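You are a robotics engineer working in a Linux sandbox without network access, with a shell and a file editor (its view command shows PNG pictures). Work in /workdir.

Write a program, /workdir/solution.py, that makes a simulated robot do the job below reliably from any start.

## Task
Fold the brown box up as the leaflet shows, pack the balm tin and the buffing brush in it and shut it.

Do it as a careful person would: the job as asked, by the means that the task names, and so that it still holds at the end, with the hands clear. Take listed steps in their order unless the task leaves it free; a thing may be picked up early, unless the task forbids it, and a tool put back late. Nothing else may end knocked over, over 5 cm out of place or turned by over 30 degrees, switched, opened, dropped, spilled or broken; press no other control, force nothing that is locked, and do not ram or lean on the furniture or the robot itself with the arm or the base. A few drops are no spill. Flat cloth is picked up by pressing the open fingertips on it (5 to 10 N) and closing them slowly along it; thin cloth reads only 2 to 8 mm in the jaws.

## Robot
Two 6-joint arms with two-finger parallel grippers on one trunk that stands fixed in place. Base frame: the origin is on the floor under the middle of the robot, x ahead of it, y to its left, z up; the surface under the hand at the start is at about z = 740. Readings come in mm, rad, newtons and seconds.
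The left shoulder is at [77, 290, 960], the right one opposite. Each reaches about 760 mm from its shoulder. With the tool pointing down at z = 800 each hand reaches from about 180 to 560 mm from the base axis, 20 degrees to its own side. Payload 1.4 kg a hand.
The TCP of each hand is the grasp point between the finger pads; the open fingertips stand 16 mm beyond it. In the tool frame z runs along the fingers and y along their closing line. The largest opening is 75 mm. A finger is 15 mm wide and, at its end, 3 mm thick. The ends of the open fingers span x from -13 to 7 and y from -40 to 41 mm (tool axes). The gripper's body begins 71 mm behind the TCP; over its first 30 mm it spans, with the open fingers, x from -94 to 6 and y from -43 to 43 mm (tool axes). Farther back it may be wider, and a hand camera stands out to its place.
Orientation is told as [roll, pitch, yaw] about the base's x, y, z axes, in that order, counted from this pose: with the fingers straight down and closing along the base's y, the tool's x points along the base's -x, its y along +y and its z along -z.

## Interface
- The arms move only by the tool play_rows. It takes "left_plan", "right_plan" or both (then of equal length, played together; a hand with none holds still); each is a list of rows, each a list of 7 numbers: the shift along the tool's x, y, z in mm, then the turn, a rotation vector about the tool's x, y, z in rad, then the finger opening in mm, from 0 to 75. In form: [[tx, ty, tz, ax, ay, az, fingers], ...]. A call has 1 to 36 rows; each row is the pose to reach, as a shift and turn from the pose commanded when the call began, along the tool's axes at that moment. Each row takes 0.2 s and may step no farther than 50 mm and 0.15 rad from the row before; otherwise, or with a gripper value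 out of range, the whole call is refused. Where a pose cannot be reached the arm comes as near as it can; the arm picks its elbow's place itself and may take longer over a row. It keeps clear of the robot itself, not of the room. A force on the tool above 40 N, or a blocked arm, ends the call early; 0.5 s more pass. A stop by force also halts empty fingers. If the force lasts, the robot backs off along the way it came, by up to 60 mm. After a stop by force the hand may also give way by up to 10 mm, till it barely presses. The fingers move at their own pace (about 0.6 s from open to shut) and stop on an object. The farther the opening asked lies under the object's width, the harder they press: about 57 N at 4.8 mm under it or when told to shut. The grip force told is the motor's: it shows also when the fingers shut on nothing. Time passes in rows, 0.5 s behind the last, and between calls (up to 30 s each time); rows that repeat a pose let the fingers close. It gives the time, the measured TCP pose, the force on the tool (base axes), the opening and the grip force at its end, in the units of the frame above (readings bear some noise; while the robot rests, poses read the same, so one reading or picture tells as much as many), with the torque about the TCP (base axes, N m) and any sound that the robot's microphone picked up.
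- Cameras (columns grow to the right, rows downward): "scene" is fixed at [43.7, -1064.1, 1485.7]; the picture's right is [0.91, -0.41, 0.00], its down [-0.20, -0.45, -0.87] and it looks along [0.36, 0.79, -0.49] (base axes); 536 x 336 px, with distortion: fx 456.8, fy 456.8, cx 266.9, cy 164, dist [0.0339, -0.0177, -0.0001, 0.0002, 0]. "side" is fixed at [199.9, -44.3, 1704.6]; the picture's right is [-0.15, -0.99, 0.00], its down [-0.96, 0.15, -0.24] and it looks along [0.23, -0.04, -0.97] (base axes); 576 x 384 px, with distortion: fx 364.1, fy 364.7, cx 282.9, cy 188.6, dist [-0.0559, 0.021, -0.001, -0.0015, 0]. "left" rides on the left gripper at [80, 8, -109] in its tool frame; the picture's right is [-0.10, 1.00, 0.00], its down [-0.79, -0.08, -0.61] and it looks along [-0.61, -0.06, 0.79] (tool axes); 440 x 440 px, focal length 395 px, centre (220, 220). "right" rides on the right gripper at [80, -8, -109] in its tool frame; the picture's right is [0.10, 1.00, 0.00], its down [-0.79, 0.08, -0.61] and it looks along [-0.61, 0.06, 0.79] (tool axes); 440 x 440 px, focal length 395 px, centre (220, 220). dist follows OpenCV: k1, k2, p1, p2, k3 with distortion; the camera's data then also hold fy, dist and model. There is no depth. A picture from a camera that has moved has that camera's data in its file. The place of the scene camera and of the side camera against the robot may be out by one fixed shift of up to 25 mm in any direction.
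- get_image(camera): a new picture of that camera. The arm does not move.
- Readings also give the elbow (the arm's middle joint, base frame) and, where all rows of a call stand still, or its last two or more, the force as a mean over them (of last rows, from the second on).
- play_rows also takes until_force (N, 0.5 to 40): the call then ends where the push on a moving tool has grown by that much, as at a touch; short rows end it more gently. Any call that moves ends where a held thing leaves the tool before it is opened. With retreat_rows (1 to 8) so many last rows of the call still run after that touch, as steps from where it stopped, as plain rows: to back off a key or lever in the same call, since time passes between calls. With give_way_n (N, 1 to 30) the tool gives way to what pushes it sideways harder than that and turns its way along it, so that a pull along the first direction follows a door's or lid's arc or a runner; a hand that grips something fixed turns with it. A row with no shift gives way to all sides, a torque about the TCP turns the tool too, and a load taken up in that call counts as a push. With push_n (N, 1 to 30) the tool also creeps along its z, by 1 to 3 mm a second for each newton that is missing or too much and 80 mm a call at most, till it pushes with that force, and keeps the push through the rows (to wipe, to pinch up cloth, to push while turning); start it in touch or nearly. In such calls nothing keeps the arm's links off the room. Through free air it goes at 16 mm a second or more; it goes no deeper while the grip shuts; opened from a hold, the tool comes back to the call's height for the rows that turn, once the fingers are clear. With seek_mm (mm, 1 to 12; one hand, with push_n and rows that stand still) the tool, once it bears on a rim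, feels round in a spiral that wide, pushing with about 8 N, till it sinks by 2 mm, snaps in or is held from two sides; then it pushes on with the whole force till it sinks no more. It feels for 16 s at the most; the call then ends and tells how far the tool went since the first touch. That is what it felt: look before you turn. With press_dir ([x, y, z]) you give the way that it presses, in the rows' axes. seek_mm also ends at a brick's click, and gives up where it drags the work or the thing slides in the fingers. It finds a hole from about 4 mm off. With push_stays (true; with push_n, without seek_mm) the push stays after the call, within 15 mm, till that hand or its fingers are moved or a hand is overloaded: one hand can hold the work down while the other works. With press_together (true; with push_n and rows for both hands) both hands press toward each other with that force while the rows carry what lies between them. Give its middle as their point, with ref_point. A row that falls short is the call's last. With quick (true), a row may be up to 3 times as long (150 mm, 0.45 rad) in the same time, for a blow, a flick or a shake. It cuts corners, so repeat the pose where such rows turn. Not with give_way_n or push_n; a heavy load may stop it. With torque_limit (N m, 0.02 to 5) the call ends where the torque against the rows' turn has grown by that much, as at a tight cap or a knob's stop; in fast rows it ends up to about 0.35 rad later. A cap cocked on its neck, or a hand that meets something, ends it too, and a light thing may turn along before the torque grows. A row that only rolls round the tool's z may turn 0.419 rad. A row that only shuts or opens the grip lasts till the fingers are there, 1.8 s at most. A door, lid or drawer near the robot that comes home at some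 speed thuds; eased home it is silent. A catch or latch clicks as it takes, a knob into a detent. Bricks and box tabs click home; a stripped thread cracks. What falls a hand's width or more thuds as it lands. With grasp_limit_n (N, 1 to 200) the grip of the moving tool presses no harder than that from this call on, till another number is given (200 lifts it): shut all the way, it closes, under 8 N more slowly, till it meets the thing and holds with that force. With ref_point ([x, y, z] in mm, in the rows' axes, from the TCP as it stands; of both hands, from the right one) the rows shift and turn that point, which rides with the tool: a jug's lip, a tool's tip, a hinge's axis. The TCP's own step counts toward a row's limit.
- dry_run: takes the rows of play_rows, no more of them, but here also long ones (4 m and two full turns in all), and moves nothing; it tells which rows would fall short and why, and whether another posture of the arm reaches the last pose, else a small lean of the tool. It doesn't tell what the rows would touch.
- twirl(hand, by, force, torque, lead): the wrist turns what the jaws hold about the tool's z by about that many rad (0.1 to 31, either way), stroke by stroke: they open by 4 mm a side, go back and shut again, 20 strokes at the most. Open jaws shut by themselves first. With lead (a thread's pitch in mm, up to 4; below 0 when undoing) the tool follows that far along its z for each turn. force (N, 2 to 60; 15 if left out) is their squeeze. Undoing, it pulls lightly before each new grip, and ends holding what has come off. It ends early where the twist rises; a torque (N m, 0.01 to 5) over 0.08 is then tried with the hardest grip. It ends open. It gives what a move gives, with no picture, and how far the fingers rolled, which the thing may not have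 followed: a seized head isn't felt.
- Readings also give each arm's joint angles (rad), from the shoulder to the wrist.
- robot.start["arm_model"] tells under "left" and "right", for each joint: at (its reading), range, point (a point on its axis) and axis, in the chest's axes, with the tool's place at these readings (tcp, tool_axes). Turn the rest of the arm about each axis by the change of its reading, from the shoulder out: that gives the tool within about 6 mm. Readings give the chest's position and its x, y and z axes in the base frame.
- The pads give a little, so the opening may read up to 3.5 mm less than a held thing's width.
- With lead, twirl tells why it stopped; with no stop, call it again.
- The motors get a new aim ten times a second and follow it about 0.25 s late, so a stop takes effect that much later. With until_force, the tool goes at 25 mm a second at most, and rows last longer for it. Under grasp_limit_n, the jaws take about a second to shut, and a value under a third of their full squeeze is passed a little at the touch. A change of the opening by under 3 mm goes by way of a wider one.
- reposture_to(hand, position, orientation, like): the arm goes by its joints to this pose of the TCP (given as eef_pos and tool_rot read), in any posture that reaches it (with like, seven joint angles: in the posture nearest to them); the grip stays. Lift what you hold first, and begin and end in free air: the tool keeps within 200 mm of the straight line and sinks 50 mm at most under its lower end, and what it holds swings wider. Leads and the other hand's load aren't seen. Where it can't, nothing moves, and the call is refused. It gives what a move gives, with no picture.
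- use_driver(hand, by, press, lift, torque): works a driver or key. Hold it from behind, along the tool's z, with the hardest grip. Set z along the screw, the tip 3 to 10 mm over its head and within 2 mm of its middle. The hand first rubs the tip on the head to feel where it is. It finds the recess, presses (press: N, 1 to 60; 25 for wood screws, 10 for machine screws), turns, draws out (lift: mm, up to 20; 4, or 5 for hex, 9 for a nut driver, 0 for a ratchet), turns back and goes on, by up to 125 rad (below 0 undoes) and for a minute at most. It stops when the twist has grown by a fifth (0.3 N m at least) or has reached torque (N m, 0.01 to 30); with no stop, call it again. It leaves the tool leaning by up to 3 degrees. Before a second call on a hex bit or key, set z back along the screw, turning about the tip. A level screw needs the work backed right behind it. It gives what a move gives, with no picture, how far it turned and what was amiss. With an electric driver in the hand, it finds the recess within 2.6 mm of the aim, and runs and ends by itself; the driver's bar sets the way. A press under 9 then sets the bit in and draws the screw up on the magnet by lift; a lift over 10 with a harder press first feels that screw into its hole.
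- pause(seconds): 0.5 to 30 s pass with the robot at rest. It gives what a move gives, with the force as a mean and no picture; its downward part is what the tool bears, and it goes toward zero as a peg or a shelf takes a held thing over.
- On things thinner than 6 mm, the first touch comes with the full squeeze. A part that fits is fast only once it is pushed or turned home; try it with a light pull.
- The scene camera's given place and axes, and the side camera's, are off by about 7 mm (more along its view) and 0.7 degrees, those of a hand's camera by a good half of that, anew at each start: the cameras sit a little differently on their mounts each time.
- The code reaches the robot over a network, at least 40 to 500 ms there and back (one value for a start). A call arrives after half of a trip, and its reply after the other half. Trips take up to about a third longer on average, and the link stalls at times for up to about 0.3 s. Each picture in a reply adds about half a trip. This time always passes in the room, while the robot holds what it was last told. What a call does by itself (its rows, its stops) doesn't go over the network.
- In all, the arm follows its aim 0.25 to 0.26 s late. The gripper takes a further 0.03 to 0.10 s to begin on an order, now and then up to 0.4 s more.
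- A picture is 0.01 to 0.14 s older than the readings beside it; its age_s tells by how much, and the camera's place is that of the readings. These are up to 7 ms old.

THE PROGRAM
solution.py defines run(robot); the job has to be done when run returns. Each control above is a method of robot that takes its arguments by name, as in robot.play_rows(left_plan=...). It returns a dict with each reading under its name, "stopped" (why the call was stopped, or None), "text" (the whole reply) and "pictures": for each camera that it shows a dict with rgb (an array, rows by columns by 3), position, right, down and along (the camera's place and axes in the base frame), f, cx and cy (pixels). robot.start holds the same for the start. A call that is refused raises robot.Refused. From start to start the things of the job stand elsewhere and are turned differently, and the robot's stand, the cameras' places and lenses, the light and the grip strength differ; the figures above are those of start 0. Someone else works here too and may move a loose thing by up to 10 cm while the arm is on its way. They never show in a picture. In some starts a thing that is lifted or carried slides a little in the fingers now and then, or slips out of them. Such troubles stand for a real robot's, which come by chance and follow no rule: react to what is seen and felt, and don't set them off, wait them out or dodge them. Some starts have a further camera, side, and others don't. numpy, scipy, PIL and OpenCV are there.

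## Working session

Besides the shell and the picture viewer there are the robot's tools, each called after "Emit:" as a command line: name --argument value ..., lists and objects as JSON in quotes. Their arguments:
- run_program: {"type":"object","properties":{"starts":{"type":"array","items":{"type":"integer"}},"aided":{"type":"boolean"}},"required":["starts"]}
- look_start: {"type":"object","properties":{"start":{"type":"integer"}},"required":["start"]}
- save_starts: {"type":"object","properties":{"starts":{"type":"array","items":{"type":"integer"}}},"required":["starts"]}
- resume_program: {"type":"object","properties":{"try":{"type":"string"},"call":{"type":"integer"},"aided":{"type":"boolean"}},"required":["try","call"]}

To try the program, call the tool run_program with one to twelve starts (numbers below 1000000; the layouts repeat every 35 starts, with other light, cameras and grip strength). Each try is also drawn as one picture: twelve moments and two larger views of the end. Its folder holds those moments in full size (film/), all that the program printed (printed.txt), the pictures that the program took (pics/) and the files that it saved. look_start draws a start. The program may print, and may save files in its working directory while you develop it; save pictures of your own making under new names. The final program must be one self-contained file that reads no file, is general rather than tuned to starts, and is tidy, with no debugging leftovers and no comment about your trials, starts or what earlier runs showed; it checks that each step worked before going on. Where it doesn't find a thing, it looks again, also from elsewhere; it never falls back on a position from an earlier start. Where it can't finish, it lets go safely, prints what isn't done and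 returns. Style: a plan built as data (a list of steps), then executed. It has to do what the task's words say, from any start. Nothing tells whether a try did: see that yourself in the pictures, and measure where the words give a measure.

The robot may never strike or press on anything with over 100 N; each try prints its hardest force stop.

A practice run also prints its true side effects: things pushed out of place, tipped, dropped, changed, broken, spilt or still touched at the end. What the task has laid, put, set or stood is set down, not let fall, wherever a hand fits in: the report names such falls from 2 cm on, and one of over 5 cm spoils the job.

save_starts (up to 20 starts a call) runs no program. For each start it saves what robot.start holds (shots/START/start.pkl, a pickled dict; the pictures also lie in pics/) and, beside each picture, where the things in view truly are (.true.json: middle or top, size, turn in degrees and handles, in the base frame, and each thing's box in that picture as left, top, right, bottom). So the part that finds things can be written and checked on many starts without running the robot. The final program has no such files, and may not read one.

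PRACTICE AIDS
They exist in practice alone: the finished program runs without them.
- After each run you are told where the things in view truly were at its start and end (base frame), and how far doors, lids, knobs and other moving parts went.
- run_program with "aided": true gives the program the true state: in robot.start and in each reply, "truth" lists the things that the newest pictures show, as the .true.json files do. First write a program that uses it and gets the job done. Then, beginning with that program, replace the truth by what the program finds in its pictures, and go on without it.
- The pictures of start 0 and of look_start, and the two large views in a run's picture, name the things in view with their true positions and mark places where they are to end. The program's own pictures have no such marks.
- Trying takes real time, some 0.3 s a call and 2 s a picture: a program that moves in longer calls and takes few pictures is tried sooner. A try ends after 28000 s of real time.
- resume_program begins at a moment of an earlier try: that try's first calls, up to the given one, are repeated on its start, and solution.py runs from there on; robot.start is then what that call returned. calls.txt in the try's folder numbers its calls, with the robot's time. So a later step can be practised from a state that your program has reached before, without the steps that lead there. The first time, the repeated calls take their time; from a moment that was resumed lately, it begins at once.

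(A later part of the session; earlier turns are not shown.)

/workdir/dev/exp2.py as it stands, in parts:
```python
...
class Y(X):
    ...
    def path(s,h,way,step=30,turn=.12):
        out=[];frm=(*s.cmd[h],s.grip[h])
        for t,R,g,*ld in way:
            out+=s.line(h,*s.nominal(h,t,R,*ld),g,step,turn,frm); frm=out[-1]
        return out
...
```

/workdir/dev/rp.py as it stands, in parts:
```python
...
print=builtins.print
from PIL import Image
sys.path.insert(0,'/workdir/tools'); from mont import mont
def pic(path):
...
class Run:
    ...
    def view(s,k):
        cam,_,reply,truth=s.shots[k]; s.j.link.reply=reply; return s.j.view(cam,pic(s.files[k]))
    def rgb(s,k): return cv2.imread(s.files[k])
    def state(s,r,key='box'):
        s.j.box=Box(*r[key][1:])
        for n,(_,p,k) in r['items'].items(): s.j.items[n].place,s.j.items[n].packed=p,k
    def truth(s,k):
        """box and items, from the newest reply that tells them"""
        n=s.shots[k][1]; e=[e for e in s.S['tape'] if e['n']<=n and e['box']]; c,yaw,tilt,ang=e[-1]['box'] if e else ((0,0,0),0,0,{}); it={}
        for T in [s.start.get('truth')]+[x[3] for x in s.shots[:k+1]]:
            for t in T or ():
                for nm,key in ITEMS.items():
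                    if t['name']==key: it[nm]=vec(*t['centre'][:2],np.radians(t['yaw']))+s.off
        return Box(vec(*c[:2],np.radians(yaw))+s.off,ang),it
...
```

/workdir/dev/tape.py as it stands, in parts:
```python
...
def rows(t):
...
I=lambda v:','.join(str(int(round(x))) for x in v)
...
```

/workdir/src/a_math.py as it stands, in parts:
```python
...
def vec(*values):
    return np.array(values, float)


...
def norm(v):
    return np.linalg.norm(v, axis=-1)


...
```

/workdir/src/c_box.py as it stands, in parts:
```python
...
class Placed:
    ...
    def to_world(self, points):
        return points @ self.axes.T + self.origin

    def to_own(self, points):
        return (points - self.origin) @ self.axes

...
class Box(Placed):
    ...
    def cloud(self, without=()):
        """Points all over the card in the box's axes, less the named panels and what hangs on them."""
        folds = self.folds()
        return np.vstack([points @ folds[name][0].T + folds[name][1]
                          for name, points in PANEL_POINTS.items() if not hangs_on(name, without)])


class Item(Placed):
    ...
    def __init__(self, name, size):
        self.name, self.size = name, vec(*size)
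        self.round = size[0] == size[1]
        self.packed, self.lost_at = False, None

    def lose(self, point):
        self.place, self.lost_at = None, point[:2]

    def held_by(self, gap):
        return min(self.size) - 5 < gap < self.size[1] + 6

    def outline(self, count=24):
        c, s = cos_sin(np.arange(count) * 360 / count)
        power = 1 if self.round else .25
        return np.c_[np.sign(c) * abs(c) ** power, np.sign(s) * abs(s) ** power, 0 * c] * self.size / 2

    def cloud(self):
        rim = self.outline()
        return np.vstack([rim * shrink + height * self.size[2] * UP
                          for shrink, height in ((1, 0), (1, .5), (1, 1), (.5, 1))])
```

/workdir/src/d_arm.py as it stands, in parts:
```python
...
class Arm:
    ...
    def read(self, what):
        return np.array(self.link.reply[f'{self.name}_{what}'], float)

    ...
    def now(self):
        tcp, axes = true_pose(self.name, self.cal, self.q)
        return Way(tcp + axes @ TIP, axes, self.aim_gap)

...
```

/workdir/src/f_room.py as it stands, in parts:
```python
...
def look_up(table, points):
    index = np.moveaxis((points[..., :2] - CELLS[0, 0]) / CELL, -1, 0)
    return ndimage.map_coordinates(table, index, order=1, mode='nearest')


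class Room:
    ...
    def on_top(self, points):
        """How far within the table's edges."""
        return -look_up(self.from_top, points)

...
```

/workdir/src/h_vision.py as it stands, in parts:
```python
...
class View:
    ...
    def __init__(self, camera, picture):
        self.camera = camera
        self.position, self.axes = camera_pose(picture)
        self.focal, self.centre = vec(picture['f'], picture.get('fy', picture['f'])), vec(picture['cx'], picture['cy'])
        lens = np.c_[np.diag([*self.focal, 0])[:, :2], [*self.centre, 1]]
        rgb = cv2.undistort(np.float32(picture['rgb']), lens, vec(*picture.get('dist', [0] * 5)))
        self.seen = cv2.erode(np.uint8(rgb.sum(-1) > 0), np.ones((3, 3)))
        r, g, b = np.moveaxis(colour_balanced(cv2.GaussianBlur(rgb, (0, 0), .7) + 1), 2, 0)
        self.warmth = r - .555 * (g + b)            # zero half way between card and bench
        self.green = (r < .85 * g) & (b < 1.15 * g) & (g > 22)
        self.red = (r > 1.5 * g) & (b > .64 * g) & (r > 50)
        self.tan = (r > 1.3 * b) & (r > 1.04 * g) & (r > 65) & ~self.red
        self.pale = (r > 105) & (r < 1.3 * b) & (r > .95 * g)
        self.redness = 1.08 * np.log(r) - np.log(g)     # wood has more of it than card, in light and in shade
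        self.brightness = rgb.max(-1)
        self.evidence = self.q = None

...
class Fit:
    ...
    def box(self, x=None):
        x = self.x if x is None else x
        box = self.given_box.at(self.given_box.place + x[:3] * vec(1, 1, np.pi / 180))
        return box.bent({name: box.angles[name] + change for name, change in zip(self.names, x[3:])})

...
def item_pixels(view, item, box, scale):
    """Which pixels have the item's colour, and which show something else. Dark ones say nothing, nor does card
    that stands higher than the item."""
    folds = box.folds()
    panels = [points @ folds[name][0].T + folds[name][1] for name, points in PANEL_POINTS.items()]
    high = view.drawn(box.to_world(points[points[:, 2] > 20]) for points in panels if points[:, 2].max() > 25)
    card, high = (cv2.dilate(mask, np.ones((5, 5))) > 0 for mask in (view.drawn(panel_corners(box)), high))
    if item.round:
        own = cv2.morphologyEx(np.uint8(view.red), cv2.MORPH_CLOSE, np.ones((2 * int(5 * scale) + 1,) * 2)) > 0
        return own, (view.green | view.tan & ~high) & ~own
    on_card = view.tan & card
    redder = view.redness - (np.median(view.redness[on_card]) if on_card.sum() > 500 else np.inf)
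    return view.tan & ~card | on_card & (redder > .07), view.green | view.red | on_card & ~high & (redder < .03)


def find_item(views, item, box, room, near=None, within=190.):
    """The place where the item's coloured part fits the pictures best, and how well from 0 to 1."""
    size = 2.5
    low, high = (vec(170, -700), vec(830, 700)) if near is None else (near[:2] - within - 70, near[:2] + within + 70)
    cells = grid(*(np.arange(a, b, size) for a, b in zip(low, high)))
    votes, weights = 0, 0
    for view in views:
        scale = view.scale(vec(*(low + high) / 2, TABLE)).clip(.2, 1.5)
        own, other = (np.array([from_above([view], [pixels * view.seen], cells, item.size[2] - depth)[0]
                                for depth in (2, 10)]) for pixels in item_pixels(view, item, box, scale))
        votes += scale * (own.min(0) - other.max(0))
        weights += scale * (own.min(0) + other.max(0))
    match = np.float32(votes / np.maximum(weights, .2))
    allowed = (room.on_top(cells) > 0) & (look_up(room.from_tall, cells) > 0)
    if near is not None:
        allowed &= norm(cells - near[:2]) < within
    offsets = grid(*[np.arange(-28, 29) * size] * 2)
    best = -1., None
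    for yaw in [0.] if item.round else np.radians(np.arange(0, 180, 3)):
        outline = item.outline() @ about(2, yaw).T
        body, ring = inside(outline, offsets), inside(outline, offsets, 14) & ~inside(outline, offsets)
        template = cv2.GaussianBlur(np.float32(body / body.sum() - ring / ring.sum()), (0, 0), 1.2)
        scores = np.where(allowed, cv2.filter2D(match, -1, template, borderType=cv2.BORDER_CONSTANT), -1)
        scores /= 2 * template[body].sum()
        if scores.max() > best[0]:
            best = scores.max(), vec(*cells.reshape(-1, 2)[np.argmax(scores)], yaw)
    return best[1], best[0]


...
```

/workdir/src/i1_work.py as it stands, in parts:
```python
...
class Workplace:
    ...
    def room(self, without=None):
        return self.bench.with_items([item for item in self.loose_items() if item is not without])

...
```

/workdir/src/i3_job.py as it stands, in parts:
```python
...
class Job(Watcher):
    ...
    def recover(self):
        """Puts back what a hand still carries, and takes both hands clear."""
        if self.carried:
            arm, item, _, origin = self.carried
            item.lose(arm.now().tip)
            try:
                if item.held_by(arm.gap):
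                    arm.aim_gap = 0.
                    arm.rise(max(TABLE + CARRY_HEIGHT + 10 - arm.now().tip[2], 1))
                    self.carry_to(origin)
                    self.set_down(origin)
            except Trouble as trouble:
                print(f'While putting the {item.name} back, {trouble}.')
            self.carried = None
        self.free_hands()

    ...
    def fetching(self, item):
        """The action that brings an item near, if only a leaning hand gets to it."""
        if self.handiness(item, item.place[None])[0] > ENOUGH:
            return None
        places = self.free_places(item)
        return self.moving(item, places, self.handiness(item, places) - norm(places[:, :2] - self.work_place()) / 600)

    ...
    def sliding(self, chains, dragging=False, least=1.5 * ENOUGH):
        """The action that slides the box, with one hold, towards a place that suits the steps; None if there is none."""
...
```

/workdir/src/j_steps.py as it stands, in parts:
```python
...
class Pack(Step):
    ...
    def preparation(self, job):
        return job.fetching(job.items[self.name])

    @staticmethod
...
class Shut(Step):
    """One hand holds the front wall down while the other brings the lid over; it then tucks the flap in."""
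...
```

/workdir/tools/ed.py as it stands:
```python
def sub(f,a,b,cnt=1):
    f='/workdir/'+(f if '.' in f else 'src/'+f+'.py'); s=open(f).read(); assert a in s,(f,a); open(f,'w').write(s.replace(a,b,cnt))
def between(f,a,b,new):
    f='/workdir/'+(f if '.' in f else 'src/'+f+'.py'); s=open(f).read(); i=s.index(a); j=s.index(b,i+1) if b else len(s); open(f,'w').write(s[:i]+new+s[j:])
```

```bash
cd /workdir; cat src/g_plan.py src/f_room.py
```

```text
# ---------------------------------------------------------------- choosing hands, postures and the box's place

ENOUGH = .2     # of scores: 0 is at some limit, 1 is well clear of all
JAM = .3        # so much of the arm's give may lie against dragging fingers
HOVER = 50.     # from this height a hand comes down to hold the card


class Move:
    """One way for a hand to do its part: key waypoints, the points that need table under them, and details.
    Fingers that drag against a direction while they press down jam if the arm gives that way."""

    def __init__(self, how, keys, cost=0., feet=((0, 0),), limit=1., against=0 * UP):
        self.how, self.keys, self.cost, self.limit, self.against = how, keys, cost, limit, against
        self.feet = np.array([vec(*foot[:2], 0) for foot in feet])


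def clear_moves(hand, moves, cloud, margin=2.):
    """The moves whose hand keeps off the table and off the points, the fingers' ends aside."""
    tree = cKDTree(np.vstack([cloud[cloud[:, 2] > 2 * CARD], -999 * UP]))
    kept = []
    for move in moves:
        centres, radii = (np.array(part) for part in zip(*(key.balls(hand) for key in move.keys)))
        if ((centres[..., 2] - radii)[:, :-2].min() > margin
                and (tree.query(centres, distance_upper_bound=60)[0] - radii).min() > margin):
            kept.append(move)
    return kept


class Moves:
    """A hand's moves for one purpose, rated together for many places of the thing they belong to."""

    def __init__(self, arm, moves):
        self.arm, self.hand, self.moves = arm, arm.name, moves
        self.tips = np.array([[key.tip for key in move.keys] for move in moves])
        self.axes = np.array([[key.axes for key in move.keys] for move in moves])
        self.feet = np.array([move.feet for move in moves])
        self.costs, self.limits = np.array([(move.cost, move.limit) for move in moves]).T
        self.against = np.array([move.against for move in moves])
        self.gap = max(key.gap for key in moves[0].keys)

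    def balls(self):
        balls = tool_balls(self.hand, self.gap)
        return self.tips[:, :, None] + (balls[:, :3] - TIP) @ np.swapaxes(self.axes, -1, -2), balls[:, 3]

    def rate(self, room, places):
        """Scores [place, move] and postures [place, move, key, 6]."""
        tips, axes = on_places(places, self.tips), about(2, places[:, 2, None, None]) @ self.axes
        readings = rough_readings(self.hand, self.arm.cal, tips, axes)
        scores = np.minimum.reduce([(joint_room(readings).min(-1) - .01) / .24,
                                    np.nan_to_num(readings[..., 2].min(-1) - Q_LOW[2] - .1) / .55,
                                    room.on_top(on_places(places, self.feet)).min(-1) / 25,
                                    np.broadcast_to(self.limits, tips.shape[:2])])
        reached = scores > 0
        q = np.full(readings.shape, np.nan)
        if reached.any():
            q[reached] = solve_tip(self.hand, tips[reached], axes[reached])
            q = np.where(np.isnan(q), readings, q)
            centres, radii, points = arm_balls(self.hand, q[reached], self.gap)
            wrist = (centres[..., :ARM_BALLS, 2] - radii[:ARM_BALLS]).min(-1) - TABLE - 20
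            clearance = np.minimum.reduce([body_room(centres, radii, points) + 6, wrist,
                                           room.clearance(centres, radii) - 2])
            against = (self.against @ about(2, -places[:, 2]))[reached]
            jam = (pressing_aim(self.hand, q[reached][:, 0]) * against).sum(-1)
            scores[reached] = np.minimum.reduce([scores[reached], clearance.min(-1) / 25,
                                                 np.interp(jam, (JAM / 2, 2 * JAM), (1, .35))])
        return scores, q


class Choice:
    def __init__(self, score, value, arm=None, move=None, aids=()):
        self.score, self.value, self.arm, self.move, self.aids = score, value, arm, move, aids


class Team:
    """The moves of the working hand and, for each duty of the other, its moves and the keys during which it lasts."""

    def __init__(self, arm, helper, moves, duties=()):
        self.usable = bool(moves) and all(aids for aids, _ in duties)
        if not self.usable:
            return
        self.work = Moves(arm, moves)
        self.duties = []
        centres, radii = self.work.balls()
        for aids, during in duties:
            aid = Moves(helper, aids)
            aid_centres, aid_radii = aid.balls()
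            apart = [np.minimum(mutual_room(aid_centres[:, 0], aid_radii, own.reshape(-1, 3), np.tile(radii, len(own))),
                                mutual_room(aid_centres[:, -1, None], aid_radii, own[[0, -1]], radii).min(1))
                     for own in centres[:, during]]
            self.duties.append((aid, during, self.apart_score(np.array(apart))))

    @staticmethod
    def apart_score(clearance):
        return np.minimum((clearance - 4) / 24, 1)

    def choices(self, room, places, tries):
        """The best choice for each place."""
        scores, q = self.work.rate(room, places)
        best = [Choice(-1., -1.)] * len(places)
        hopeful = np.flatnonzero(scores.max(1) > 0)
        if not len(hopeful):
            return best
        rated = [aid.rate(room, places[hopeful]) for aid, _, _ in self.duties]
        for row, place in enumerate(hopeful):
            pairs = [np.minimum(apart, aid_scores[row]) for (_, _, apart), (aid_scores, _) in zip(self.duties, rated)]
            values = np.minimum.reduce([scores[place]] + [pair.max(1) for pair in pairs]) - self.work.costs
            for move in np.argsort(-values)[:tries]:
                if values[move] <= max(best[place].value, -.3):
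                    break
                score, cost, aids = scores[place, move], self.work.costs[move], []
                for (aid, during, _), pair, (_, aid_q) in zip(self.duties, pairs, rated):
                    few = np.argsort(aid.costs - pair[move])[:3 * tries]
                    own = arm_balls(self.work.hand, q[place, move, during], self.work.gap)
                    others = arm_balls(aid.hand, aid_q[row, few][:, [0, -1], None], aid.gap)
                    apart = np.nan_to_num(mutual_room(*own[:2], *others[:2]), nan=-99)
                    apart = np.minimum(apart[:, 0].min(1), apart[:, 1, [0, -1]].min(1))
                    both = np.minimum(pair[move, few], self.apart_score(apart))
                    pick = np.argmax(both - aid.costs[few])
                    score, cost = min(score, both[pick]), cost + aid.costs[few[pick]]
                    aids.append(aid.moves[few[pick]])
                if score > 0 and score - cost > best[place].value:
                    best[place] = Choice(score, score - cost, self.work.arm, self.work.moves[move], aids)
        return best


def best_choices(teams, room, places, tries=2):
    options = [[Choice(-1., -1.)] * len(places)] + [team.choices(room, places, tries) for team in teams if team.usable]
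    return [max(choices, key=lambda choice: choice.value) for choices in zip(*options)]


class Routes:
    """The cheapest ways to slide the box, hold by hold, from where it is to all places of a lattice. Only a grip
    can turn it; fingers that press on it cannot."""

    STRIDE, TURNS, REGRIP = 25., 36, 500.

    def __init__(self, room, box, handles):
        self.room, self.box = room, box
        x, y, yaw = box.place
        xs, ys = x + self.STRIDE * np.arange(-20, 21), y + self.STRIDE * np.arange(-36, 37)
        xs, ys = xs[(xs > min(200, x - 1)) & (xs < max(700, x + 1))], ys[abs(ys) < max(500, abs(y) + 1)]
        lattice = grid(xs, ys, yaw + 2 * np.pi * np.arange(self.TURNS) / self.TURNS)
        places = lattice.reshape(-1, 3)
        fit = np.concatenate([room.fit(box, part) for part in np.array_split(places, 20)])
        start = np.argmin(norm(places - box.place))
        self.least_fit = min(fit[start] - 3, 0)
        free = fit >= self.least_fit
        self.places, self.fit = places[free], fit[free]
        index = np.where(free, np.cumsum(free) - 1, -1)
        self.start, count = index[start], len(self.places)
        index = index.reshape(lattice.shape[:3])
        index = np.pad(index, ((1, 1), (1, 1), (0, 0)), constant_values=-1)
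        shifts = list(itertools.product((1, 0, -1), repeat=3))[:13]
        a, b = np.tile(index.ravel(), 13), np.concatenate([np.roll(index, shift, (0, 1, 2)).ravel() for shift in shifts])
        a, b, length = (part[(a >= 0) & (b >= 0)] for part in (a, b, np.repeat(norm(shifts), index.size)))
        straight = self.places[a, 2] == self.places[b, 2]
        length *= self.STRIDE * (1 + np.maximum(15 - self.fit[b], 0) / 8)
        a, b, length, straight = np.r_[a, b], np.r_[b, a], np.r_[length, length], np.r_[straight, straight]
        self.layers, edges = [None], [(a[:0], a[:0], length[:0])]
        for arm, move, takes in handles:
            scores = Moves(arm, [move]).rate(room, self.places)[0][:, 0]
            layer = count * len(self.layers)
            both = (scores[a] > ENOUGH) & (scores[b] > ENOUGH) & (straight | isinstance(move.how, Grip))
            edges.append((layer + a[both], layer + b[both], (length * (2 - scores[b]))[both]))
            ends = np.flatnonzero(scores > .5)
            spots = np.flatnonzero(scores > np.where(np.arange(count) == self.start, ENOUGH, .5))
            taking = Moves(arm, takes)
            scores = taking.rate(room, self.places[spots])[0]
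            costs = np.where(scores > np.where(spots == self.start, ENOUGH, .5)[:, None], taking.costs, np.inf)
            here = takes[np.argmin(costs[spots == self.start].sum(0))]
            self.layers.append((arm, move, here.how))
            spots, costs = (part[np.isfinite(costs.min(1))] for part in (spots, costs.min(1)))
            edges.append((spots, layer + spots, self.REGRIP * (.5 + costs)))
            edges.append((layer + ends, ends, np.full(len(ends), self.REGRIP / 2)))
        tails, heads, weights = (np.concatenate(part) for part in zip(*edges))
        graph = csr_matrix((weights, (tails, heads)), (count * len(self.layers),) * 2)
        costs, self.previous = dijkstra(graph, True, self.start, return_predecessors=True)
        self.costs = costs[:count]

    def first_leg(self, goal):
        """The arm, its hold and the places of the first leg on the way to the goal."""
        nodes = [goal]
        while nodes[0] != self.start:
            nodes.insert(0, self.previous[nodes[0]])
        layers, spots = np.divmod(nodes[1:], len(self.places))
        arm, move, hold = self.layers[layers[0]]
        places = self.places[spots[:np.argmax(layers == 0)]]
        places[:, 2] = self.box.place[2] + np.unwrap(places[:, 2] - self.box.place[2])
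        return arm, hold, self.straightened(Moves(arm, [move]), places)

    def straightened(self, moves, places):
        for last in range(len(places) - 1, 0, -1):
            line = np.linspace(places[0], places[last], 2 * last + 1)
            if last == 1 or (self.room.fit(self.box, line).min() >= min(self.room.fit(self.box, places).min(), 10)
                             and moves.rate(self.room, line)[0].min() > 2 * ENOUGH):
                return np.vstack([line[:-1], self.straightened(moves, places[last:])])
        return places


# ---------------------------------------------------------------- the room

CELL = 10.
CELLS = grid(np.arange(0, 1100, CELL), np.arange(-1000, 900, CELL))
LOW_THINGS, TALL_THINGS = 35., 330.


def distance_map(mask):
    """Distance in mm from the marked cells; below zero within them."""
    if not mask.any():
        return np.full(mask.shape, 1000.)
    return np.where(mask, .5 - ndimage.distance_transform_edt(mask), ndimage.distance_transform_edt(~mask) - .5) * CELL


def look_up(table, points):
    index = np.moveaxis((points[..., :2] - CELLS[0, 0]) / CELL, -1, 0)
    return ndimage.map_coordinates(table, index, order=1, mode='nearest')


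class Room:
    """Where the table's top is, and what stands on it."""

    def __init__(self, top, low, tall):
        self.top, self.low, self.tall = top, low, tall
        self.from_top, self.from_low, self.from_tall = map(distance_map, (top, low, tall))

    def with_items(self, items):
        low = self.low.copy()
        for item in items:
            own = item.to_own(np.dstack([CELLS, 0 * CELLS[..., 0]]))
            low |= inside(item.outline(), own, CELL / 2)
        return Room(self.top, low, self.tall)

    def on_top(self, points):
        """How far within the table's edges."""
        return -look_up(self.from_top, points)

    def clearance(self, centres, radii):
        """Of balls. The tall things are leaflets, which lean back by 30 degrees and about face the robot."""
        height, rooms = centres[..., 2] - TABLE, []
        from_leaflets = .87 * look_up(self.from_tall, centres - .57 * height[..., None] * EX) - .12 * height
        for aside, above in (look_up(self.from_low, centres), height - LOW_THINGS), (from_leaflets, height - TALL_THINGS):
            rooms.append(np.hypot(np.maximum(aside, 0), np.maximum(above, 0)) + np.minimum(np.maximum(aside, above), 0))
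        return (np.minimum(*rooms) - radii).min(-1)

    def fit(self, box, places):
        """By how many mm the box at these places keeps on the table and off other things."""
        cloud = box.cloud()
        cloud = cloud[np.argsort(-cloud[:, 2])]
        cloud = cloud[np.unique(np.round(cloud[:, :2] / 24), axis=0, return_index=True)[1]]
        fit = self.on_top(on_places(places, grid([-65, 65], [-45, 45, 95], [0.]))).min((1, 2, 3))
        near = fit > -40
        points = on_places(places[near], cloud)
        front = np.where(cloud[:, 2] > 15, SLAB_FRONT + 12, 115.)
        fit[near] = np.minimum.reduce([fit[near], look_up(self.from_low, points).min(-1) - 18,
                                       look_up(self.from_tall, points).min(-1) - 26, (points[..., 0] - front).min(-1)])
        return fit
```

```bash
cd /workdir && export OMP_NUM_THREADS=1 OPENBLAS_NUM_THREADS=1; cat > /tmp/p2.py <<'E'
import sys; sys.path.insert(0,'/workdir/tools')
from ed import *
sub('c_box','''        self.packed, self.lost_at = False, None
''','''        self.packed, self.tumbled, self.lost_at = False, False, None
''')
sub('h_vision','''        self.redness =''','''        self.grey = (r < 1.4 * b) & ~self.green & ~self.red
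        self.redness =''')
sub('h_vision','''    """Which pixels have the item's colour, and which show something else. Dark ones say nothing, nor does card
    that stands higher than the item."""
''','''    """Which pixels have the item's colour, and which show something else. Card that stands higher than the item
    says nothing, nor does grey, unless the item may have its underside up."""
''')
sub('h_vision','''    if item.round:
        own = cv2.morphologyEx(np.uint8(view.red), cv2.MORPH_CLOSE, np.ones((2 * int(5 * scale) + 1,) * 2)) > 0
        return own, (view.green | view.tan & ~high) & ~own
    on_card = view.tan & card
    redder = view.redness - (np.median(view.redness[on_card]) if on_card.sum() > 500 else np.inf)
    return view.tan & ~card | on_card & (redder > .07), view.green | view.red | on_card & ~high & (redder < .03)
''','''    underside = view.grey & item.tumbled
    if item.round:
        own = cv2.morphologyEx(np.uint8(view.red), cv2.MORPH_CLOSE, np.ones((2 * int(5 * scale) + 1,) * 2)) > 0
        own, other = own | underside, view.green | view.tan & ~high
    else:
        on_card = view.tan & card
        redder = view.redness - (np.median(view.redness[on_card]) if on_card.sum() > 500 else np.inf)
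        own = view.tan & ~card | on_card & (redder > .07) | underside
        other = view.green | view.red | on_card & ~high & (redder < .03)
    return own, other & ~own
''')
sub('h_vision','''                                for depth in (2, 10)]) for pixels in item_pixels(view, item, box, scale))''',
'''                                for depth in depths]) for pixels in item_pixels(view, item, box, scale))''')
sub('h_vision','''    votes, weights = 0, 0
''','''    votes, weights, depths = 0, 0, (2, 22 if item.tumbled else 10)
''')
sub('h_vision','''    allowed = (room.on_top(cells) > 0) & (look_up(room.from_tall, cells) > 0)
''','''    allowed = (room.on_top(cells) > 0) & (look_up(room.from_low if item.tumbled else room.from_tall, cells) > 0)
''')
E
python3 /tmp/p2.py; cat > /tmp/b48.py <<'E'
import sys; sys.path.insert(0,'/workdir/dev')
from rp import *
R=Run('088_start48'); j=R.j; R.state(R.records[-1],'got'); it=j.items['brush']; it.place=None; it.tumbled=True
print(R.truth(150)[1])
ims=[]
for ks in ([144,145],[146,147,148],[149,150,151,152,153],[144],[145],[146],[147]):
    vs=[R.view(k) for k in ks]
    p,m=find_item(vs,it,j.box,j.bench); print(ks,p*vec(1,1,57.3),round(float(m),2))
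for k in (144,145,146,147):
    v=R.view(k); own,other=item_pixels(v,it,j.box,1.); im=R.rgb(k); m=np.dstack([own*v.seen*255,other*v.seen*160,0*own]).astype(np.uint8); ims+= [cv2.resize(im,(440,440)),cv2.resize(m,(440,440))]
cv2.imwrite('/tmp/o.png',np.vstack([np.hstack(ims[:4]),np.hstack(ims[4:])]))
# upright, with the tumbled model
for name in ('brush','tin'):
  for run in ('088_start48','088_start58','088_start51'):
    R=Run(run); j=R.j; o=[]
    for r in [r for r in R.records if r['kind']=='look' and not r['items'][name][2]][::5]:
        R.state(r,'got'); it=j.items[name]; it.tumbled=True; vs=[R.view(k) for k in range(r['first'],r['last'])][-2:]; t=R.truth(r['last']-1)[1][name]
        p,m=find_item(vs,it,j.box,j.bench,t); o.append(f'{norm((p-t)[:2]):.0f}/{m:.2f}')
    print(name,run,o)
E
python3 /tmp/b48.py
```

```text
{'tin': array([437.22,   9.95,  -0.27]), 'brush': array([558.22, -12.05,  -0.84])}
[144, 145] [552.5  -10.   132.01] 0.81
[146, 147, 148] [557.5  -17.5  132.01] 0.75
[149, 150, 151, 152, 153] [552.5  -10.   141.01] 0.65
[144] [550.   -12.5  138.01] 0.61
[145] [555.    -7.5  132.01] 0.66
[146] [557.5  -17.5  132.01] 0.56
[147] [650.   -10.   177.01] 0.33
brush 088_start48 ['2/0.89', '5/0.85', '4/0.89', '4/0.94', '5/0.92', '2/0.87']
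brush 088_start58 ['4/0.89', '7/0.63', '8/0.69', '188/0.61', '8/0.71', '11/0.51', '130/0.39', '11/0.55']
brush 088_start51 ['4/0.90', '2/0.77', '4/0.89', '4/0.90', '4/0.90', '4/0.90', '4/0.91', '2/0.88']
tin 088_start48 ['2/0.68', '4/0.81', '6/0.76', '4/0.81', '6/0.81', '2/0.75']
tin 088_start58 ['69/0.49', '6/0.80', '6/0.82', '6/0.65', '6/0.82', '6/0.82', '8/0.78']
tin 088_start51 ['6/0.73', '5/0.71', '2/0.72', '5/0.73', '11/0.48', '7/0.62', '6/0.72', '8/0.72']
```

View /tmp/o.png

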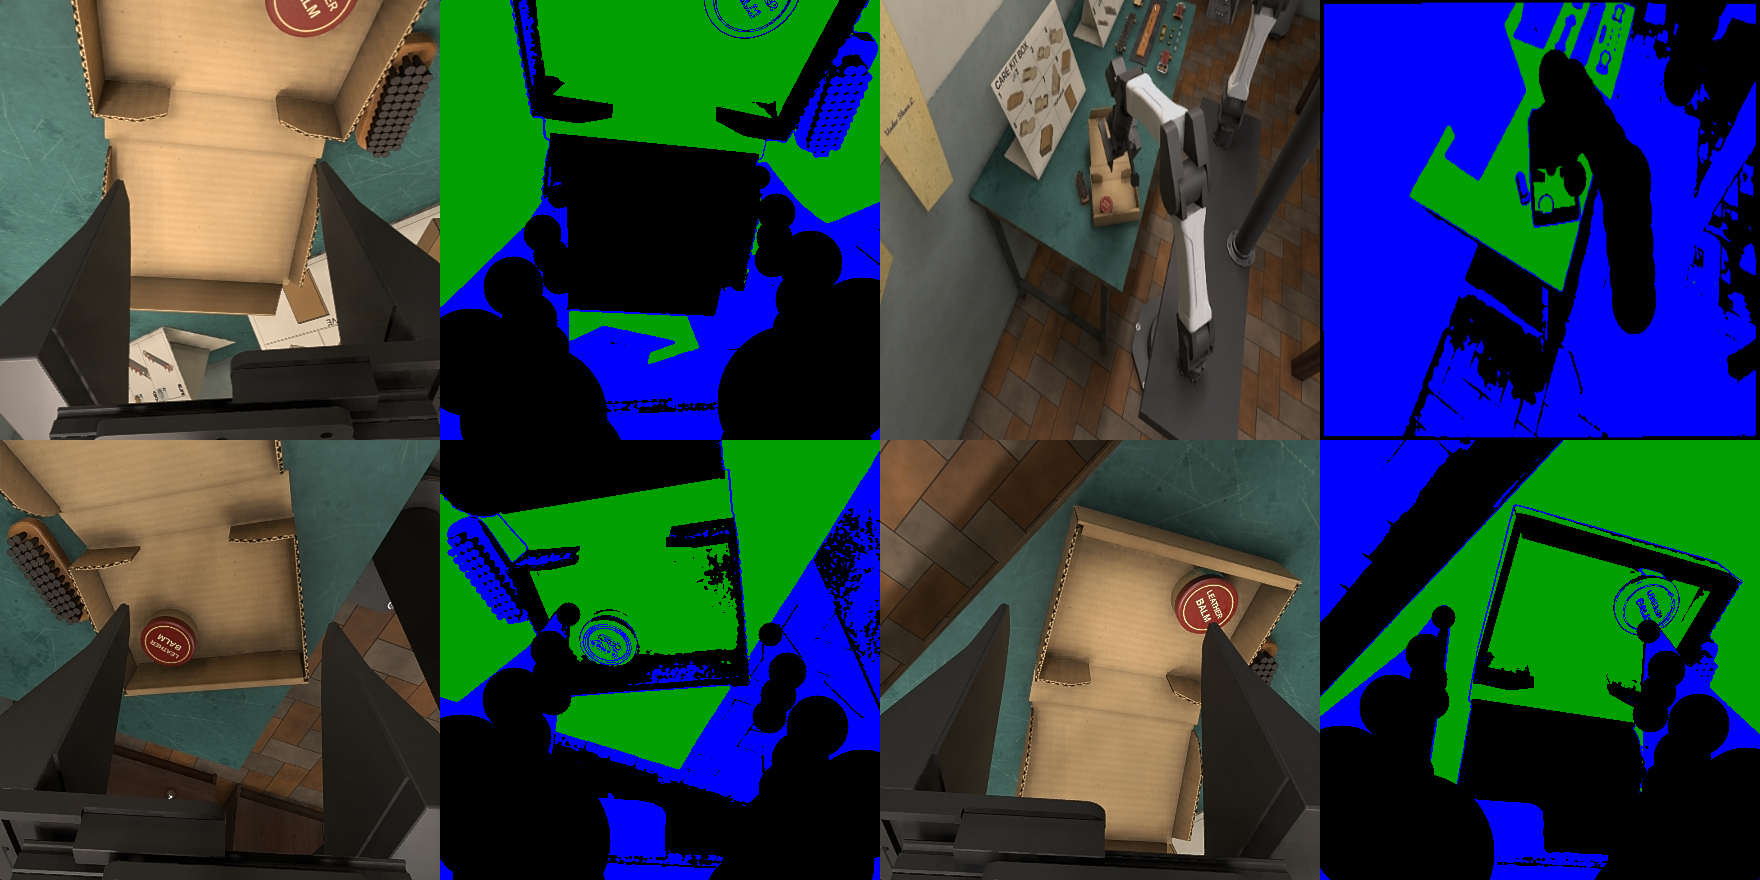

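```bash
cd /workdir && export OMP_NUM_THREADS=1 OPENBLAS_NUM_THREADS=1; cat > /tmp/p3.py <<'E'
import sys; sys.path.insert(0,'/workdir/tools')
from ed import *
sub('h_vision','''    underside = view.grey & item.tumbled
''','''    underside = item.tumbled & view.grey & (cv2.erode(view.seen, np.ones((2 * int(14 * scale) + 1,) * 2)) > 0)
''')
sub('i3_job','''            item.lose(arm.now().tip)
            try:
''','''            item.lose(arm.now().tip)
            item.tumbled |= not item.held_by(arm.gap)
            try:
''')
sub('j_steps','''        return job.fetching(job.items[self.name])
''','''        """The box makes way for an item that lies against it; an item that lies far off is fetched."""
        item = job.items[self.name]
        apart = cKDTree(job.box.cloud()[:, :2]).query(job.box.to_own(item.to_world(item.outline()))[:, :2])[0].min()
        return apart < 30 and job.sliding([[Shut()]], True) or job.fetching(item)
''')
E
python3 /tmp/p3.py; python3 /tmp/b48.py | head -8; cat /tmp/roll.py; cat /tmp/ca1.txt /tmp/ca2.txt | sed 's/\.0\b//g; s/, /,/g' | cut -c1-200
```

```text
{'tin': array([437.22,   9.95,  -0.27]), 'brush': array([558.22, -12.05,  -0.84])}
[144, 145] [552.5  -10.   132.01] 0.81
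[146, 147, 148] [555.   -15.   138.01] 0.72
[149, 150, 151, 152, 153] [552.5   -7.5  135.01] 0.69
[144] [550.   -12.5  138.01] 0.61
[145] [555.    -7.5  132.01] 0.66
[146] [555.   -17.5  135.01] 0.51
[147] [ 590.   -290.    159.01] 0.33
import sys; pat=sys.argv[1]; sys.argv=['x']
exec(open('/workdir/dev/tape.py').read().split("if __name__")[0])
import os
for d in sorted(glob.glob(f'/workdir/runs/{pat}*')):
    t=os.path.basename(d)
    try: S=rows(t)
    except Exception as e: continue
    T=S['tape']
    for i,e in enumerate(T):
        if e['a'].get('grasp_limit_n')==12 and 'push_n' not in e['a'] and e['who'][0]=='run':
            h=e['hand']; o='left' if h=='right' else 'right'; A=lambda e:I([e['B'].angles[n] for n in('front wall','wall top','inner wall')])
            k=i+1; ck=[]; P=None
            while k<len(T)-1 and not (T[k].get('hand')==h):
                if 'push_n' in T[k]['a']: P=T[k]
                k+=1
            for m in range(i-5,k+3):
                if 'click' in T[m]['r']['text']: ck.append((T[m]['who'][0][:4]+('' if m>i else '-' )+('*' if m>=k else ''))+str(T[m]['r']['text'].count('click')))
            s=[x for x in T[:i] if x['who'][0]=='track' and x['n']<e['n']]; 
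            j0=max(m for m in range(i) if T[m]['who'][0]=='land'); 
            tip,R=e[h][:2]
            print(t[1:3]+'_'+t[9:],e['n'],h[0],'from',A(T[j0]),'pin',A(e),I(tip),f'g{e[h][3]:.1f} p{np.degrees(np.arcsin(R[0,2])):.0f}','ears',I([e['B'].angles[n] for n in FRONT_EARS]),'| press',*( (A(P),I(P[o][0]),'F'+I(P[o][2])) if P else ()),'| open',A(T[k]),*ck)
088_start45 old off [-4.  -9.7 -0.8] new [-4.  -9.7 -0.8] max err 5.5 tip change [[0,0,0],[0,-0,-0]] [('l',[1,-9]),('l',[-6,-8]),('r',[3,-4]),('r',[1,-4])] 14
088_start47 old off [-2.9  1.4  0.1] new [-2.9  1.4  0.1] max err 9.8 tip change [[0,-0,0],[-0,0,-0]] [('l',[4,-3]),('l',[-4,-3]),('r',[1,-2]),('r',[-8,-3])] 14
088_start48 old off [ 1.2 -2.1 -0.3] new [ 1.2 -2.1 -0.3] max err 3.5 tip change [[0,-0,-0],[-0,-0,0]] [('l',[2,-4]),('l',[0,-3]),('r',[3,-1]),('r',[-2,-1])] 12
088_start49 old off [-1.4  0.2  0.4] new [-1.4  0.2  0.4] max err 4.5 tip change [[0,0,0],[0,-0,0]] [('l',[-4,2]),('l',[-4,2]),('r',[-2,-2]),('r',[-3,-3])] 14
088_start51 old off [ 1.3 -2.6 -0.5] new [ 0.8 -2.8 -0.6] max err 3.9 tip change [[-0,-0,0],[-0,-0,-0]] [('l',[-2,-2]),('l',[-2,-1]),('r',[2,-6]),('r',[-2,-7])] 11
088_start52 old off [-0.8 -0.5  0.1] new [-0.8 -0.5  0.1] max err 5.6 tip change [[-0,0,-0],[0,0,-0]] [('l',[3,-5]),('l',[-4,-5]),('r',[3,-5]),('r',[1,-5])] 14
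088_start54 old off [-1.4  3.5 -0.1] new [-1.4  3.5 -0.1] max err 6 tip change [[-0,0,0],[0,0,-0]] [('l',[-3,0]),('l',[-4,0]),('r',[1,-6]),('r',[-1,-6])] 13
088_start56 old off [ 0.3 -3.7 -0.6] new [ 0.3 -3.7 -0.6] max err 2.6 tip change [[-0,-0,0],[-0,-0,-0]] [('l',[-2,0]),('l',[-2,0]),('r',[-1,-3]),('r',[-3,-3])] 14
088_start57 old off [-4.5 -2.5 -0.4] new [-4.5 -2.5 -0.4] max err 4.2 tip change [[0,0,-0],[0,0,0]] [('l',[2,-1]),('l',[-1,-1]),('r',[4,-1]),('r',[1,-1])] 13
088_start58 old off [-0.2  0.9 -0.1] new [-0.2  0.9 -0.1] max err 2.4 tip change [[0,-0,-0],[-0,0,0]] [('l',[1,-3]),('l',[-1,-4]),('r',[3,-1]),('r',[1,-1])] 12
088_start59 old off [ 1.5 -0.1 -0.3] new [ 1.5 -0.  -0.3] max err 2.4 tip change [[-0,-0,-0],[-0,0,0]] [('l',[-2,-3]),('l',[-2,-3]),('r',[3,-5]),('r',[0,-7])] 11
088_start62 old off [-6.5 -2.  -0.9] new [-1.4 -2.6 -0.6] max err 3.3 tip change [[2,-1,-0],[0,2,7]] [('l',[-1,0]),('l',[-3,0]),('r',[-2,-1]),('r',[-2,-1])] 14
Traceback (most recent call last):
  File "/tmp/calall.py",line 16,in <module>
    j.keep_before(vec(520,1))
          ~~~~~~~^^^^^^^^^^^^
  File "<string>",line 1889,in find_blank
  File "<string>",line 1870,in search_around
  File "<string>",line 1856,in overview
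  File "<string>",line 1763,in park
  File "<string>",line 1739,in go
  File "<string>",line 598,in swing
  File "<string>",line 2798,in _split_play
  File "<string>",line 565,in play
  File "<string>",line 659,in call
AttributeError: 'Run' object has no attribute 'play_rows'
087_start38 old off [-0.3 -0.6 -0.3] new [-0.4 -0.6 -0.3] max err 3.1 tip change [[-0,-0,0],[-0,0,-0]] [('l',[2,0]),('l',[2,0]),('r',[1,1]),('r',[-2,1])] 12
087_start40 old off [-2.6 -1.5  0.5] new [-2.8 -1.6  0.5] max err 2.1 tip change [[-0,-0,-0],[-0,0,-0]] [('l',[1,3]),('l',[1,3]),('r',[-1,-2]),('r',[-4,-2])] 11
087_start42 old off [-1.2 -4.5 -0.2] new [-1.2 -4.5 -0.2] max err 7.6 tip change [[-0,-0,0],[0,-0,0]] [('l',[0,2]),('l',[1,1]),('r',[-1,-2]),('r',[-5,-4])] 13
087_start43 old off [-0.8  0.7  0.3] new [-0.8  0.8  0.3] max err 2.6 tip change [[-0,0,0],[0,0,-0]] [('l',[0,1]),('l',[-3,0]),('r',[2,-5]),('r',[-2,-5])] 14
087_start60 old off [-3.1 -1.7 -0.6] new [-2.4 -1.4 -0.6] max err 3.4 tip change [[0,0,0],[0,0,2]] [('l',[-2,2]),('l',[-3,1]),('r',[-1,-1]),('r',[-5,-2])] 14
087_start64 old off [ 1.   1.7 -0.3] new [ 1.   1.7 -0.3] max err 4 tip change [[-0,0,-0],[-0,0,0]] [('l',[1,-1]),('l',[-2,-2]),('r',[4,-2]),('r',[0,-3])] 14
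087_start68 old off [-2.8 -2.6 -0.5] new [-2.8 -2.6 -0.5] max err 2.5 tip change [[0,0,0],[-0,0,0]] [('l',[1,-2]),('l',[-1,-2]),('r',[4,-1]),('r',[-1,-3])] 12
087_start85 old off [ 1.7 -2.6 -0.5] new [ 1.6 -2.6 -0.5] max err 2.5 tip change [[0,-0,0],[-0,-0,0]] [('l',[0,-3]),('l',[-3,-3]),('r',[5,-4]),('r',[2,-5])] 12
086_start41 old off [-0.3  1.   0.2] new [-0.3  1.1  0.2] max err 7.3 tip change [[0,-0,0],[0,0,0]] [('l',[6,3]),('l',[6,3]),('r',[2,-3]),('r',[-5,-5])] 10
086_start44 old off [-0.2 -2.3 -0.2] new [-0.4 -2.2 -0.2] max err 3.1 tip change [[-0,-0,0],[-0,0,0]] [('l',[2,-1]),('l',[-2,-1]),('r',[2,2]),('r',[-3,0])] 13
```

```bash
cd /workdir && export OMP_NUM_THREADS=1 OPENBLAS_NUM_THREADS=1; python3 /tmp/roll.py 088 | cut -c1-175; cat /tmp/q2.py | head -40
```

```text
88_45 473 l from 0,20,0 pin 90,70,110 -50,-69,14 g9.3 p0 ears 90,90 | press 90,81,100 73,-70,44 F8,-2,21 | open 91,84,95 grip2
88_47 392 r from 0,18,3 pin 90,75,106 50,-69,9 g9.3 p1 ears 90,90 | press 90,82,98 -74,-65,41 F-9,0,19 | open 90,86,93 land2
88_48 333 l from 0,11,7 pin 90,73,107 -49,-69,13 g9.2 p-0 ears 90,90 | press 90,81,100 75,-66,44 F4,0,17 | open 90,82,97 grip2
88_49 394 l from 0,7,14 pin 90,71,109 52,-67,9 g9.0 p-24 ears 90,90 | press 90,82,98 -70,-64,43 F-2,-1,21 | open 90,87,92 grip2
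88_51 314 l from 0,3,14 pin 90,70,110 -54,-67,13 g9.1 p24 ears 90,90 | press 90,80,100 76,-69,41 F2,1,27 | open 90,86,93 grip2
88_52 419 l from 54,31,10 pin 90,67,113 -48,-70,12 g8.6 p25 ears 90,90 | press 90,68,112 80,-73,43 F2,1,27 | open 90,70,107 grip*2
88_54 349 l from 0,9,11 pin 90,73,108 51,-67,11 g9.1 p-25 ears 90,90 | press 90,85,96 -70,-65,43 F0,-1,20 | open 90,90,90 grip2
88_56 402 r from 0,4,14 pin 91,58,121 45,-71,8 g8.9 p-0 ears 90,90 | press 90,64,116 -80,-66,36 F-13,-1,25 | open 91,70,102 grip*2
88_57 459 l from 1,14,5 pin 90,70,110 -49,-70,10 g8.7 p-0 ears 90,90 | press 90,80,100 74,-65,44 F6,1,21 | open 90,85,94 grip2
88_58 487 r from 0,10,8 pin 90,72,109 49,-69,9 g8.8 p-0 ears 90,90 | press 90,80,100 -73,-64,42 F-7,0,20 | open 90,86,93 grip2
88_59 458 l from 0,22,0 pin 90,72,108 -50,-70,9 g9.2 p-0 ears 90,90 | press 90,80,100 73,-64,43 F3,1,18 | open 90,82,96 grip2
88_62 667 r from 50,53,36 pin 89,61,102 27,-71,30 g7.7 p-13 ears 90,90 | press 88,90,70 -72,-66,33 F0,-1,18 | open 89,71,102
88_62 737 r from 42,53,55 pin 90,28,128 53,-71,27 g7.3 p-1 ears 90,90 | press 89,75,95 -70,-68,37 F-6,0,25 | open 58,43,71
import pickle,numpy as np
O=pickle.load(open('/tmp/lifts.pkl','rb'))
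def rep(l,S):
    if S: print(l,len(S),'ok %.2f'%np.mean([o['a1']>=(14 if o['name']=='inner wall' else 17) for o in S]),'stop %.2f'%np.mean([o['stop'] or o['stop2'] for o in S]),'drag>10 %.2f'%np.mean([abs(o['shift2'])>10 for o in S]),'a1 flat %.0f'%np.median([o['a1'] for o in S if o['a0']<3] or [0]))
for a,b in((-1,-.35),(-.35,-.1),(-.1,.2),(.2,.45),(.45,.6),(.6,1)):
    rep(f'dout {a},{b}',[o for o in O if a<=o['dout']<b and abs(o['pitch'])<20])
for a,b in((0,6),(6,20),(20,32),(32,50)):
    rep(f'pitch {a},{b}',[o for o in O if a<=abs(o['pitch'])<b and o['dout']<.45])
for a,b in((0,.25),(.25,.45),(.45,1)):
    rep(f'dal {a},{b}',[o for o in O if a<=abs(o['dal'])<b and o['dout']<.45 and abs(o['pitch'])<20])
for n in set(o['name'] for o in O): rep(n,[o for o in O if o['name']==n and o['dout']<.45 and abs(o['pitch'])<20])
for h in 'left','right': rep(h,[o for o in O if o['h']==h and o['dout']<.45 and abs(o['pitch'])<20])
```

```bash
cd /workdir && export OMP_NUM_THREADS=1 OPENBLAS_NUM_THREADS=1; sed -n 1,30p dev/tape.py; cat > /tmp/l3.py <<'E'
import sys; pat=sys.argv[1]; sys.argv=['x']
exec(open('/workdir/dev/tape.py').read().split("if __name__")[0])
import os
for d in sorted(glob.glob(f'/workdir/runs/{pat}*')):
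    t=os.path.basename(d)
    try: S=rows(t)
    except Exception as e: continue
    T=S['tape']
    for i,e in enumerate(T):
        if e['a'].get('grasp_limit_n')==12 and 'push_n' in e['a'] and e['who'][0]=='grip':
            h=e['hand']; p=T[i-1]; stop=bool(e['r']['stopped']); n=T[i+1]
            if not stop and not n['r']['stopped']: continue
            name=[l for l in S['log'][:e['log']] if l.startswith('lift')][-1]
            print(t[9:],e['n'],name[5:],'| land tip',I(p[h][0]),'F',I(p[h][2]),'push',round(e['a']['push_n']),'| close tip',I(e[h][0]),'F',I(e[h][2]),'g',e[h][3],'STOP' if stop else '| roll F '+I(n[h][2])+' g%.0f'%n[h][3]+n['r']['stopped'][10:18],'box moved',I(p['B'].to_own(e['B'].origin)[:2]))
E
python3 /tmp/l3.py 088
```

```text
"""tape.py try from to [creases...]: the calls of a run in the box's true axes"""
import sys,glob
exec(''.join(open(f).read() for f in sorted(glob.glob('/workdir/src/*.py'))+['/workdir/dev/x.py']))
print=builtins.print
def rows(t):
    S=pickle.load(open(glob.glob(f'/workdir/runs/{t}*')[0]+'/store.pkl','rb')); out=[]
    for e in S['tape']:
        c,yaw,tilt,ang=e['box'] or ((0,0,0),0,0,{}); b=Box(vec(*c[:2],np.radians(yaw))+S['off'],ang); e['B']=b; e['tilt']=tilt; e['z']=c[2]
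        for h in SIDE:
            r=e['r']; q=np.array(r[h+'_joint angles'])[[0,1,3,4,5,6]]; q2=solve(h,np.array(r[h+'_eef_pos']),Rotation.from_euler('xyz',r[h+'_tool_rot']).as_matrix()@HAND_DOWN); q=q2 if np.isfinite(q2).all() else q
            p,R=true_pose(h,S['cal'][h],q); e[h]=(b.to_own(p+R@TIP),b.axes.T@R,np.array(r[h+'_contact_force'])@b.axes,r[h+'_finger_gap'],q)
            if h+'_plan' in e['a']:
                e['hand']=h
                if 'aim' in e: e['lag']=((np.array(r[h+'_eef_pos'])+Rotation.from_euler('xyz',r[h+'_tool_rot']).as_matrix()@HAND_DOWN@TIP)-(e['aim'][0]+e['aim'][1]@TIP))@b.axes
    return S
I=lambda v:','.join(str(int(round(x))) for x in v)
def dump(S,a,z,names,skip=('swing',)):
    h='right'; P=None; L=None
    for e in S['tape']:
        h=e.get('hand',h)
        if a<=e['n']<=z and e['who'][0] not in skip:
            b=e['B']; tip,R,F,g,q=e[h]; mv=''
            if P is not None and (norm(P.to_own(b.origin))>1.5 or abs(wrap(b.place[2]-P.place[2]))>.02): mv=f' box{I(P.to_own(b.origin)[:2])},{np.degrees(wrap(b.place[2]-P.place[2])):.0f}'
            if mv or P is None: P=b
            if L!=e['log'] and L is not None: print(*[l[:90] for l in S['log'][L:e['log']] if not l.startswith(' ')],sep='|')
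            L=e['log']
            print(e['n'],h[0].upper(),e['who'][0][:6],I(tip),'F'+I(F),f'g{g:.0f}',('lag'+I(e['lag'])) if 'lag' in e else '','a'+I([b.angles[n] for n in names])+mv,f'tilt{e["tilt"]}' if e['tilt'] else '','STOP' if e['r']['stopped'] else '','click' if 'click' in e['r']['text'] else '')
def crease_names(a): return [n for k in a for n in ORDER if ''.join(w[0] for w in n.split())==k]
if __name__=='__main__': dump(rows(sys.argv[1]),int(sys.argv[2]),int(sys.argv[3]),crease_names(sys.argv[4:]))
48 399 left wing R 1.0/1.0 | land tip -93,199,-3 F 0,-2,24 push 24 | close tip -92,196,0 F -1,-1,6 g 71.8 STOP box moved -1,0
48 413 left wing R 1.0/0.9 | land tip -95,178,-3 F 2,-2,26 push 24 | close tip -89,177,0 F -1,-2,6 g 67.6 STOP box moved -3,0
49 458 right wing R 1.0/1.0 | land tip 94,198,-1 F -3,-2,26 push 24 | close tip 91,196,1 F 1,-4,7 g 69.1 STOP box moved 2,0
51 353 right wing R 1.0/1.0 | land tip 91,179,0 F -3,-3,24 push 21 | close tip 86,179,1 F -1,1,4 g 69.0 STOP box moved 3,0
51 367 left wing R 1.0/0.7 | land tip -92,181,1 F 4,-1,28 push 16 | close tip -91,179,2 F -1,-1,6 g 66.1 STOP box moved -3,0
51 381 right wing R 1.0/0.8 | land tip 92,177,0 F -3,-2,26 push 21 | close tip 90,176,1 F 0,0,5 g 69.3 STOP box moved 3,0
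51 409 right wing R 1.0/1.0 | land tip 89,178,0 F -3,-2,25 push 21 | close tip 87,176,1 F 0,0,5 g 69.4 STOP box moved 3,1
51 422 right wing R 1.0/1.0 | land tip 93,176,0 F -4,-2,25 push 21 | close tip 88,176,1 F 0,2,4 g 69.2 STOP box moved 3,1
51 434 right wing R 1.0/0.6 | land tip 93,175,0 F -3,-2,24 push 22 | close tip 88,176,1 F -1,1,5 g 69.6 STOP box moved 3,0
51 446 right wing R 1.0/0.9 | land tip 92,175,-1 F -2,-1,27 push 22 | close tip 91,174,1 F -1,2,5 g 71.6 STOP box moved 2,0
51 502 right wing R 1.0/1.0 | land tip 89,196,-1 F -2,-2,24 push 23 | close tip 88,194,1 F 0,1,7 g 69.4 STOP box moved 2,0
51 514 right wing R 1.0/0.8 | land tip 89,196,-1 F -4,-3,23 push 22 | close tip 88,195,1 F -1,3,5 g 67.9 STOP box moved 2,0
54 388 left wing R 1.0/1.0 | land tip -85,198,-1 F -1,-2,25 push 15 | close tip -86,198,2 F -4,-2,10 g 70.0 STOP box moved -1,0
57 482 right wing R 0.3/0.3 | land tip 96,196,-1 F -3,-2,23 push 22 | close tip 93,196,2 F 1,-1,6 g 66.6 STOP box moved 2,1
57 497 right wing R 0.3/0.3 | land tip 99,194,-1 F -4,-1,23 push 22 | close tip 95,195,2 F 0,0,7 g 63.7 STOP box moved 4,0
57 525 left wing R 1.0/1.0 | land tip -93,198,-2 F 2,-3,26 push 22 | close tip -92,195,1 F -3,-4,8 g 67.8 STOP box moved -3,0
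57 612 flap R 0.3/0.3 | land tip -3,260,1 F 0,-4,22 push 22 | close tip -4,255,2 F 1,1,6 g 67.2 STOP box moved -1,5
58 538 left wing L 0.7/0.7 | land tip -94,177,-2 F 3,-1,25 push 23 | close tip -92,175,0 F 0,0,6 g 70.2 STOP box moved -2,0
59 63 right side R 0.5/0.2 | land tip 109,-16,0 F -4,-1,24 push 22 | close tip 106,-15,0 F 3,-1,21 g 60.1 | roll F -5,-4,5 g43 row 21  box moved 4,0
59 109 left side R 1.0/1.0 | land tip -103,23,-3 F 1,-2,24 push 23 | close tip -100,23,-2 F 1,-1,25 g 69.0 | roll F 3,-1,6 g50 row 20  box moved -3,-1
59 494 right wing R 1.0/1.0 | land tip 91,203,-2 F -1,-2,24 push 24 | close tip 89,201,0 F 1,-5,7 g 69.3 STOP box moved 2,0
59 506 right wing R 1.0/0.9 | land tip 89,199,-2 F 0,-2,24 push 23 | close tip 87,198,0 F 1,-4,6 g 69.8 STOP box moved 2,-1
59 535 right wing R 1.0/1.0 | land tip 91,198,-2 F 0,-2,24 push 23 | close tip 90,196,0 F 0,-3,6 g 72.2 STOP box moved 1,1
59 547 right wing R 1.0/1.0 | land tip 92,198,-2 F -2,-1,25 push 23 | close tip 90,196,0 F 0,-4,6 g 67.8 STOP box moved 3,0
59 559 right wing R 1.0/0.7 | land tip 91,199,0 F -1,-2,25 push 14 | close tip 89,198,2 F 1,-3,6 g 69.5 STOP box moved 2,-1
59 588 right wing R 1.0/1.0 | land tip 90,199,-2 F -1,-2,25 push 24 | close tip 88,197,0 F 0,-3,8 g 70.0 STOP box moved 2,0
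59 601 right wing R 1.0/0.9 | land tip 88,179,-3 F 0,-2,24 push 23 | close tip 85,176,0 F 0,-5,8 g 68.6 STOP box moved 2,0
59 614 right wing R 1.0/0.8 | land tip 89,180,-2 F -1,-1,26 push 24 | close tip 87,179,0 F 0,-6,8 g 69.4 STOP box moved 1,0
```

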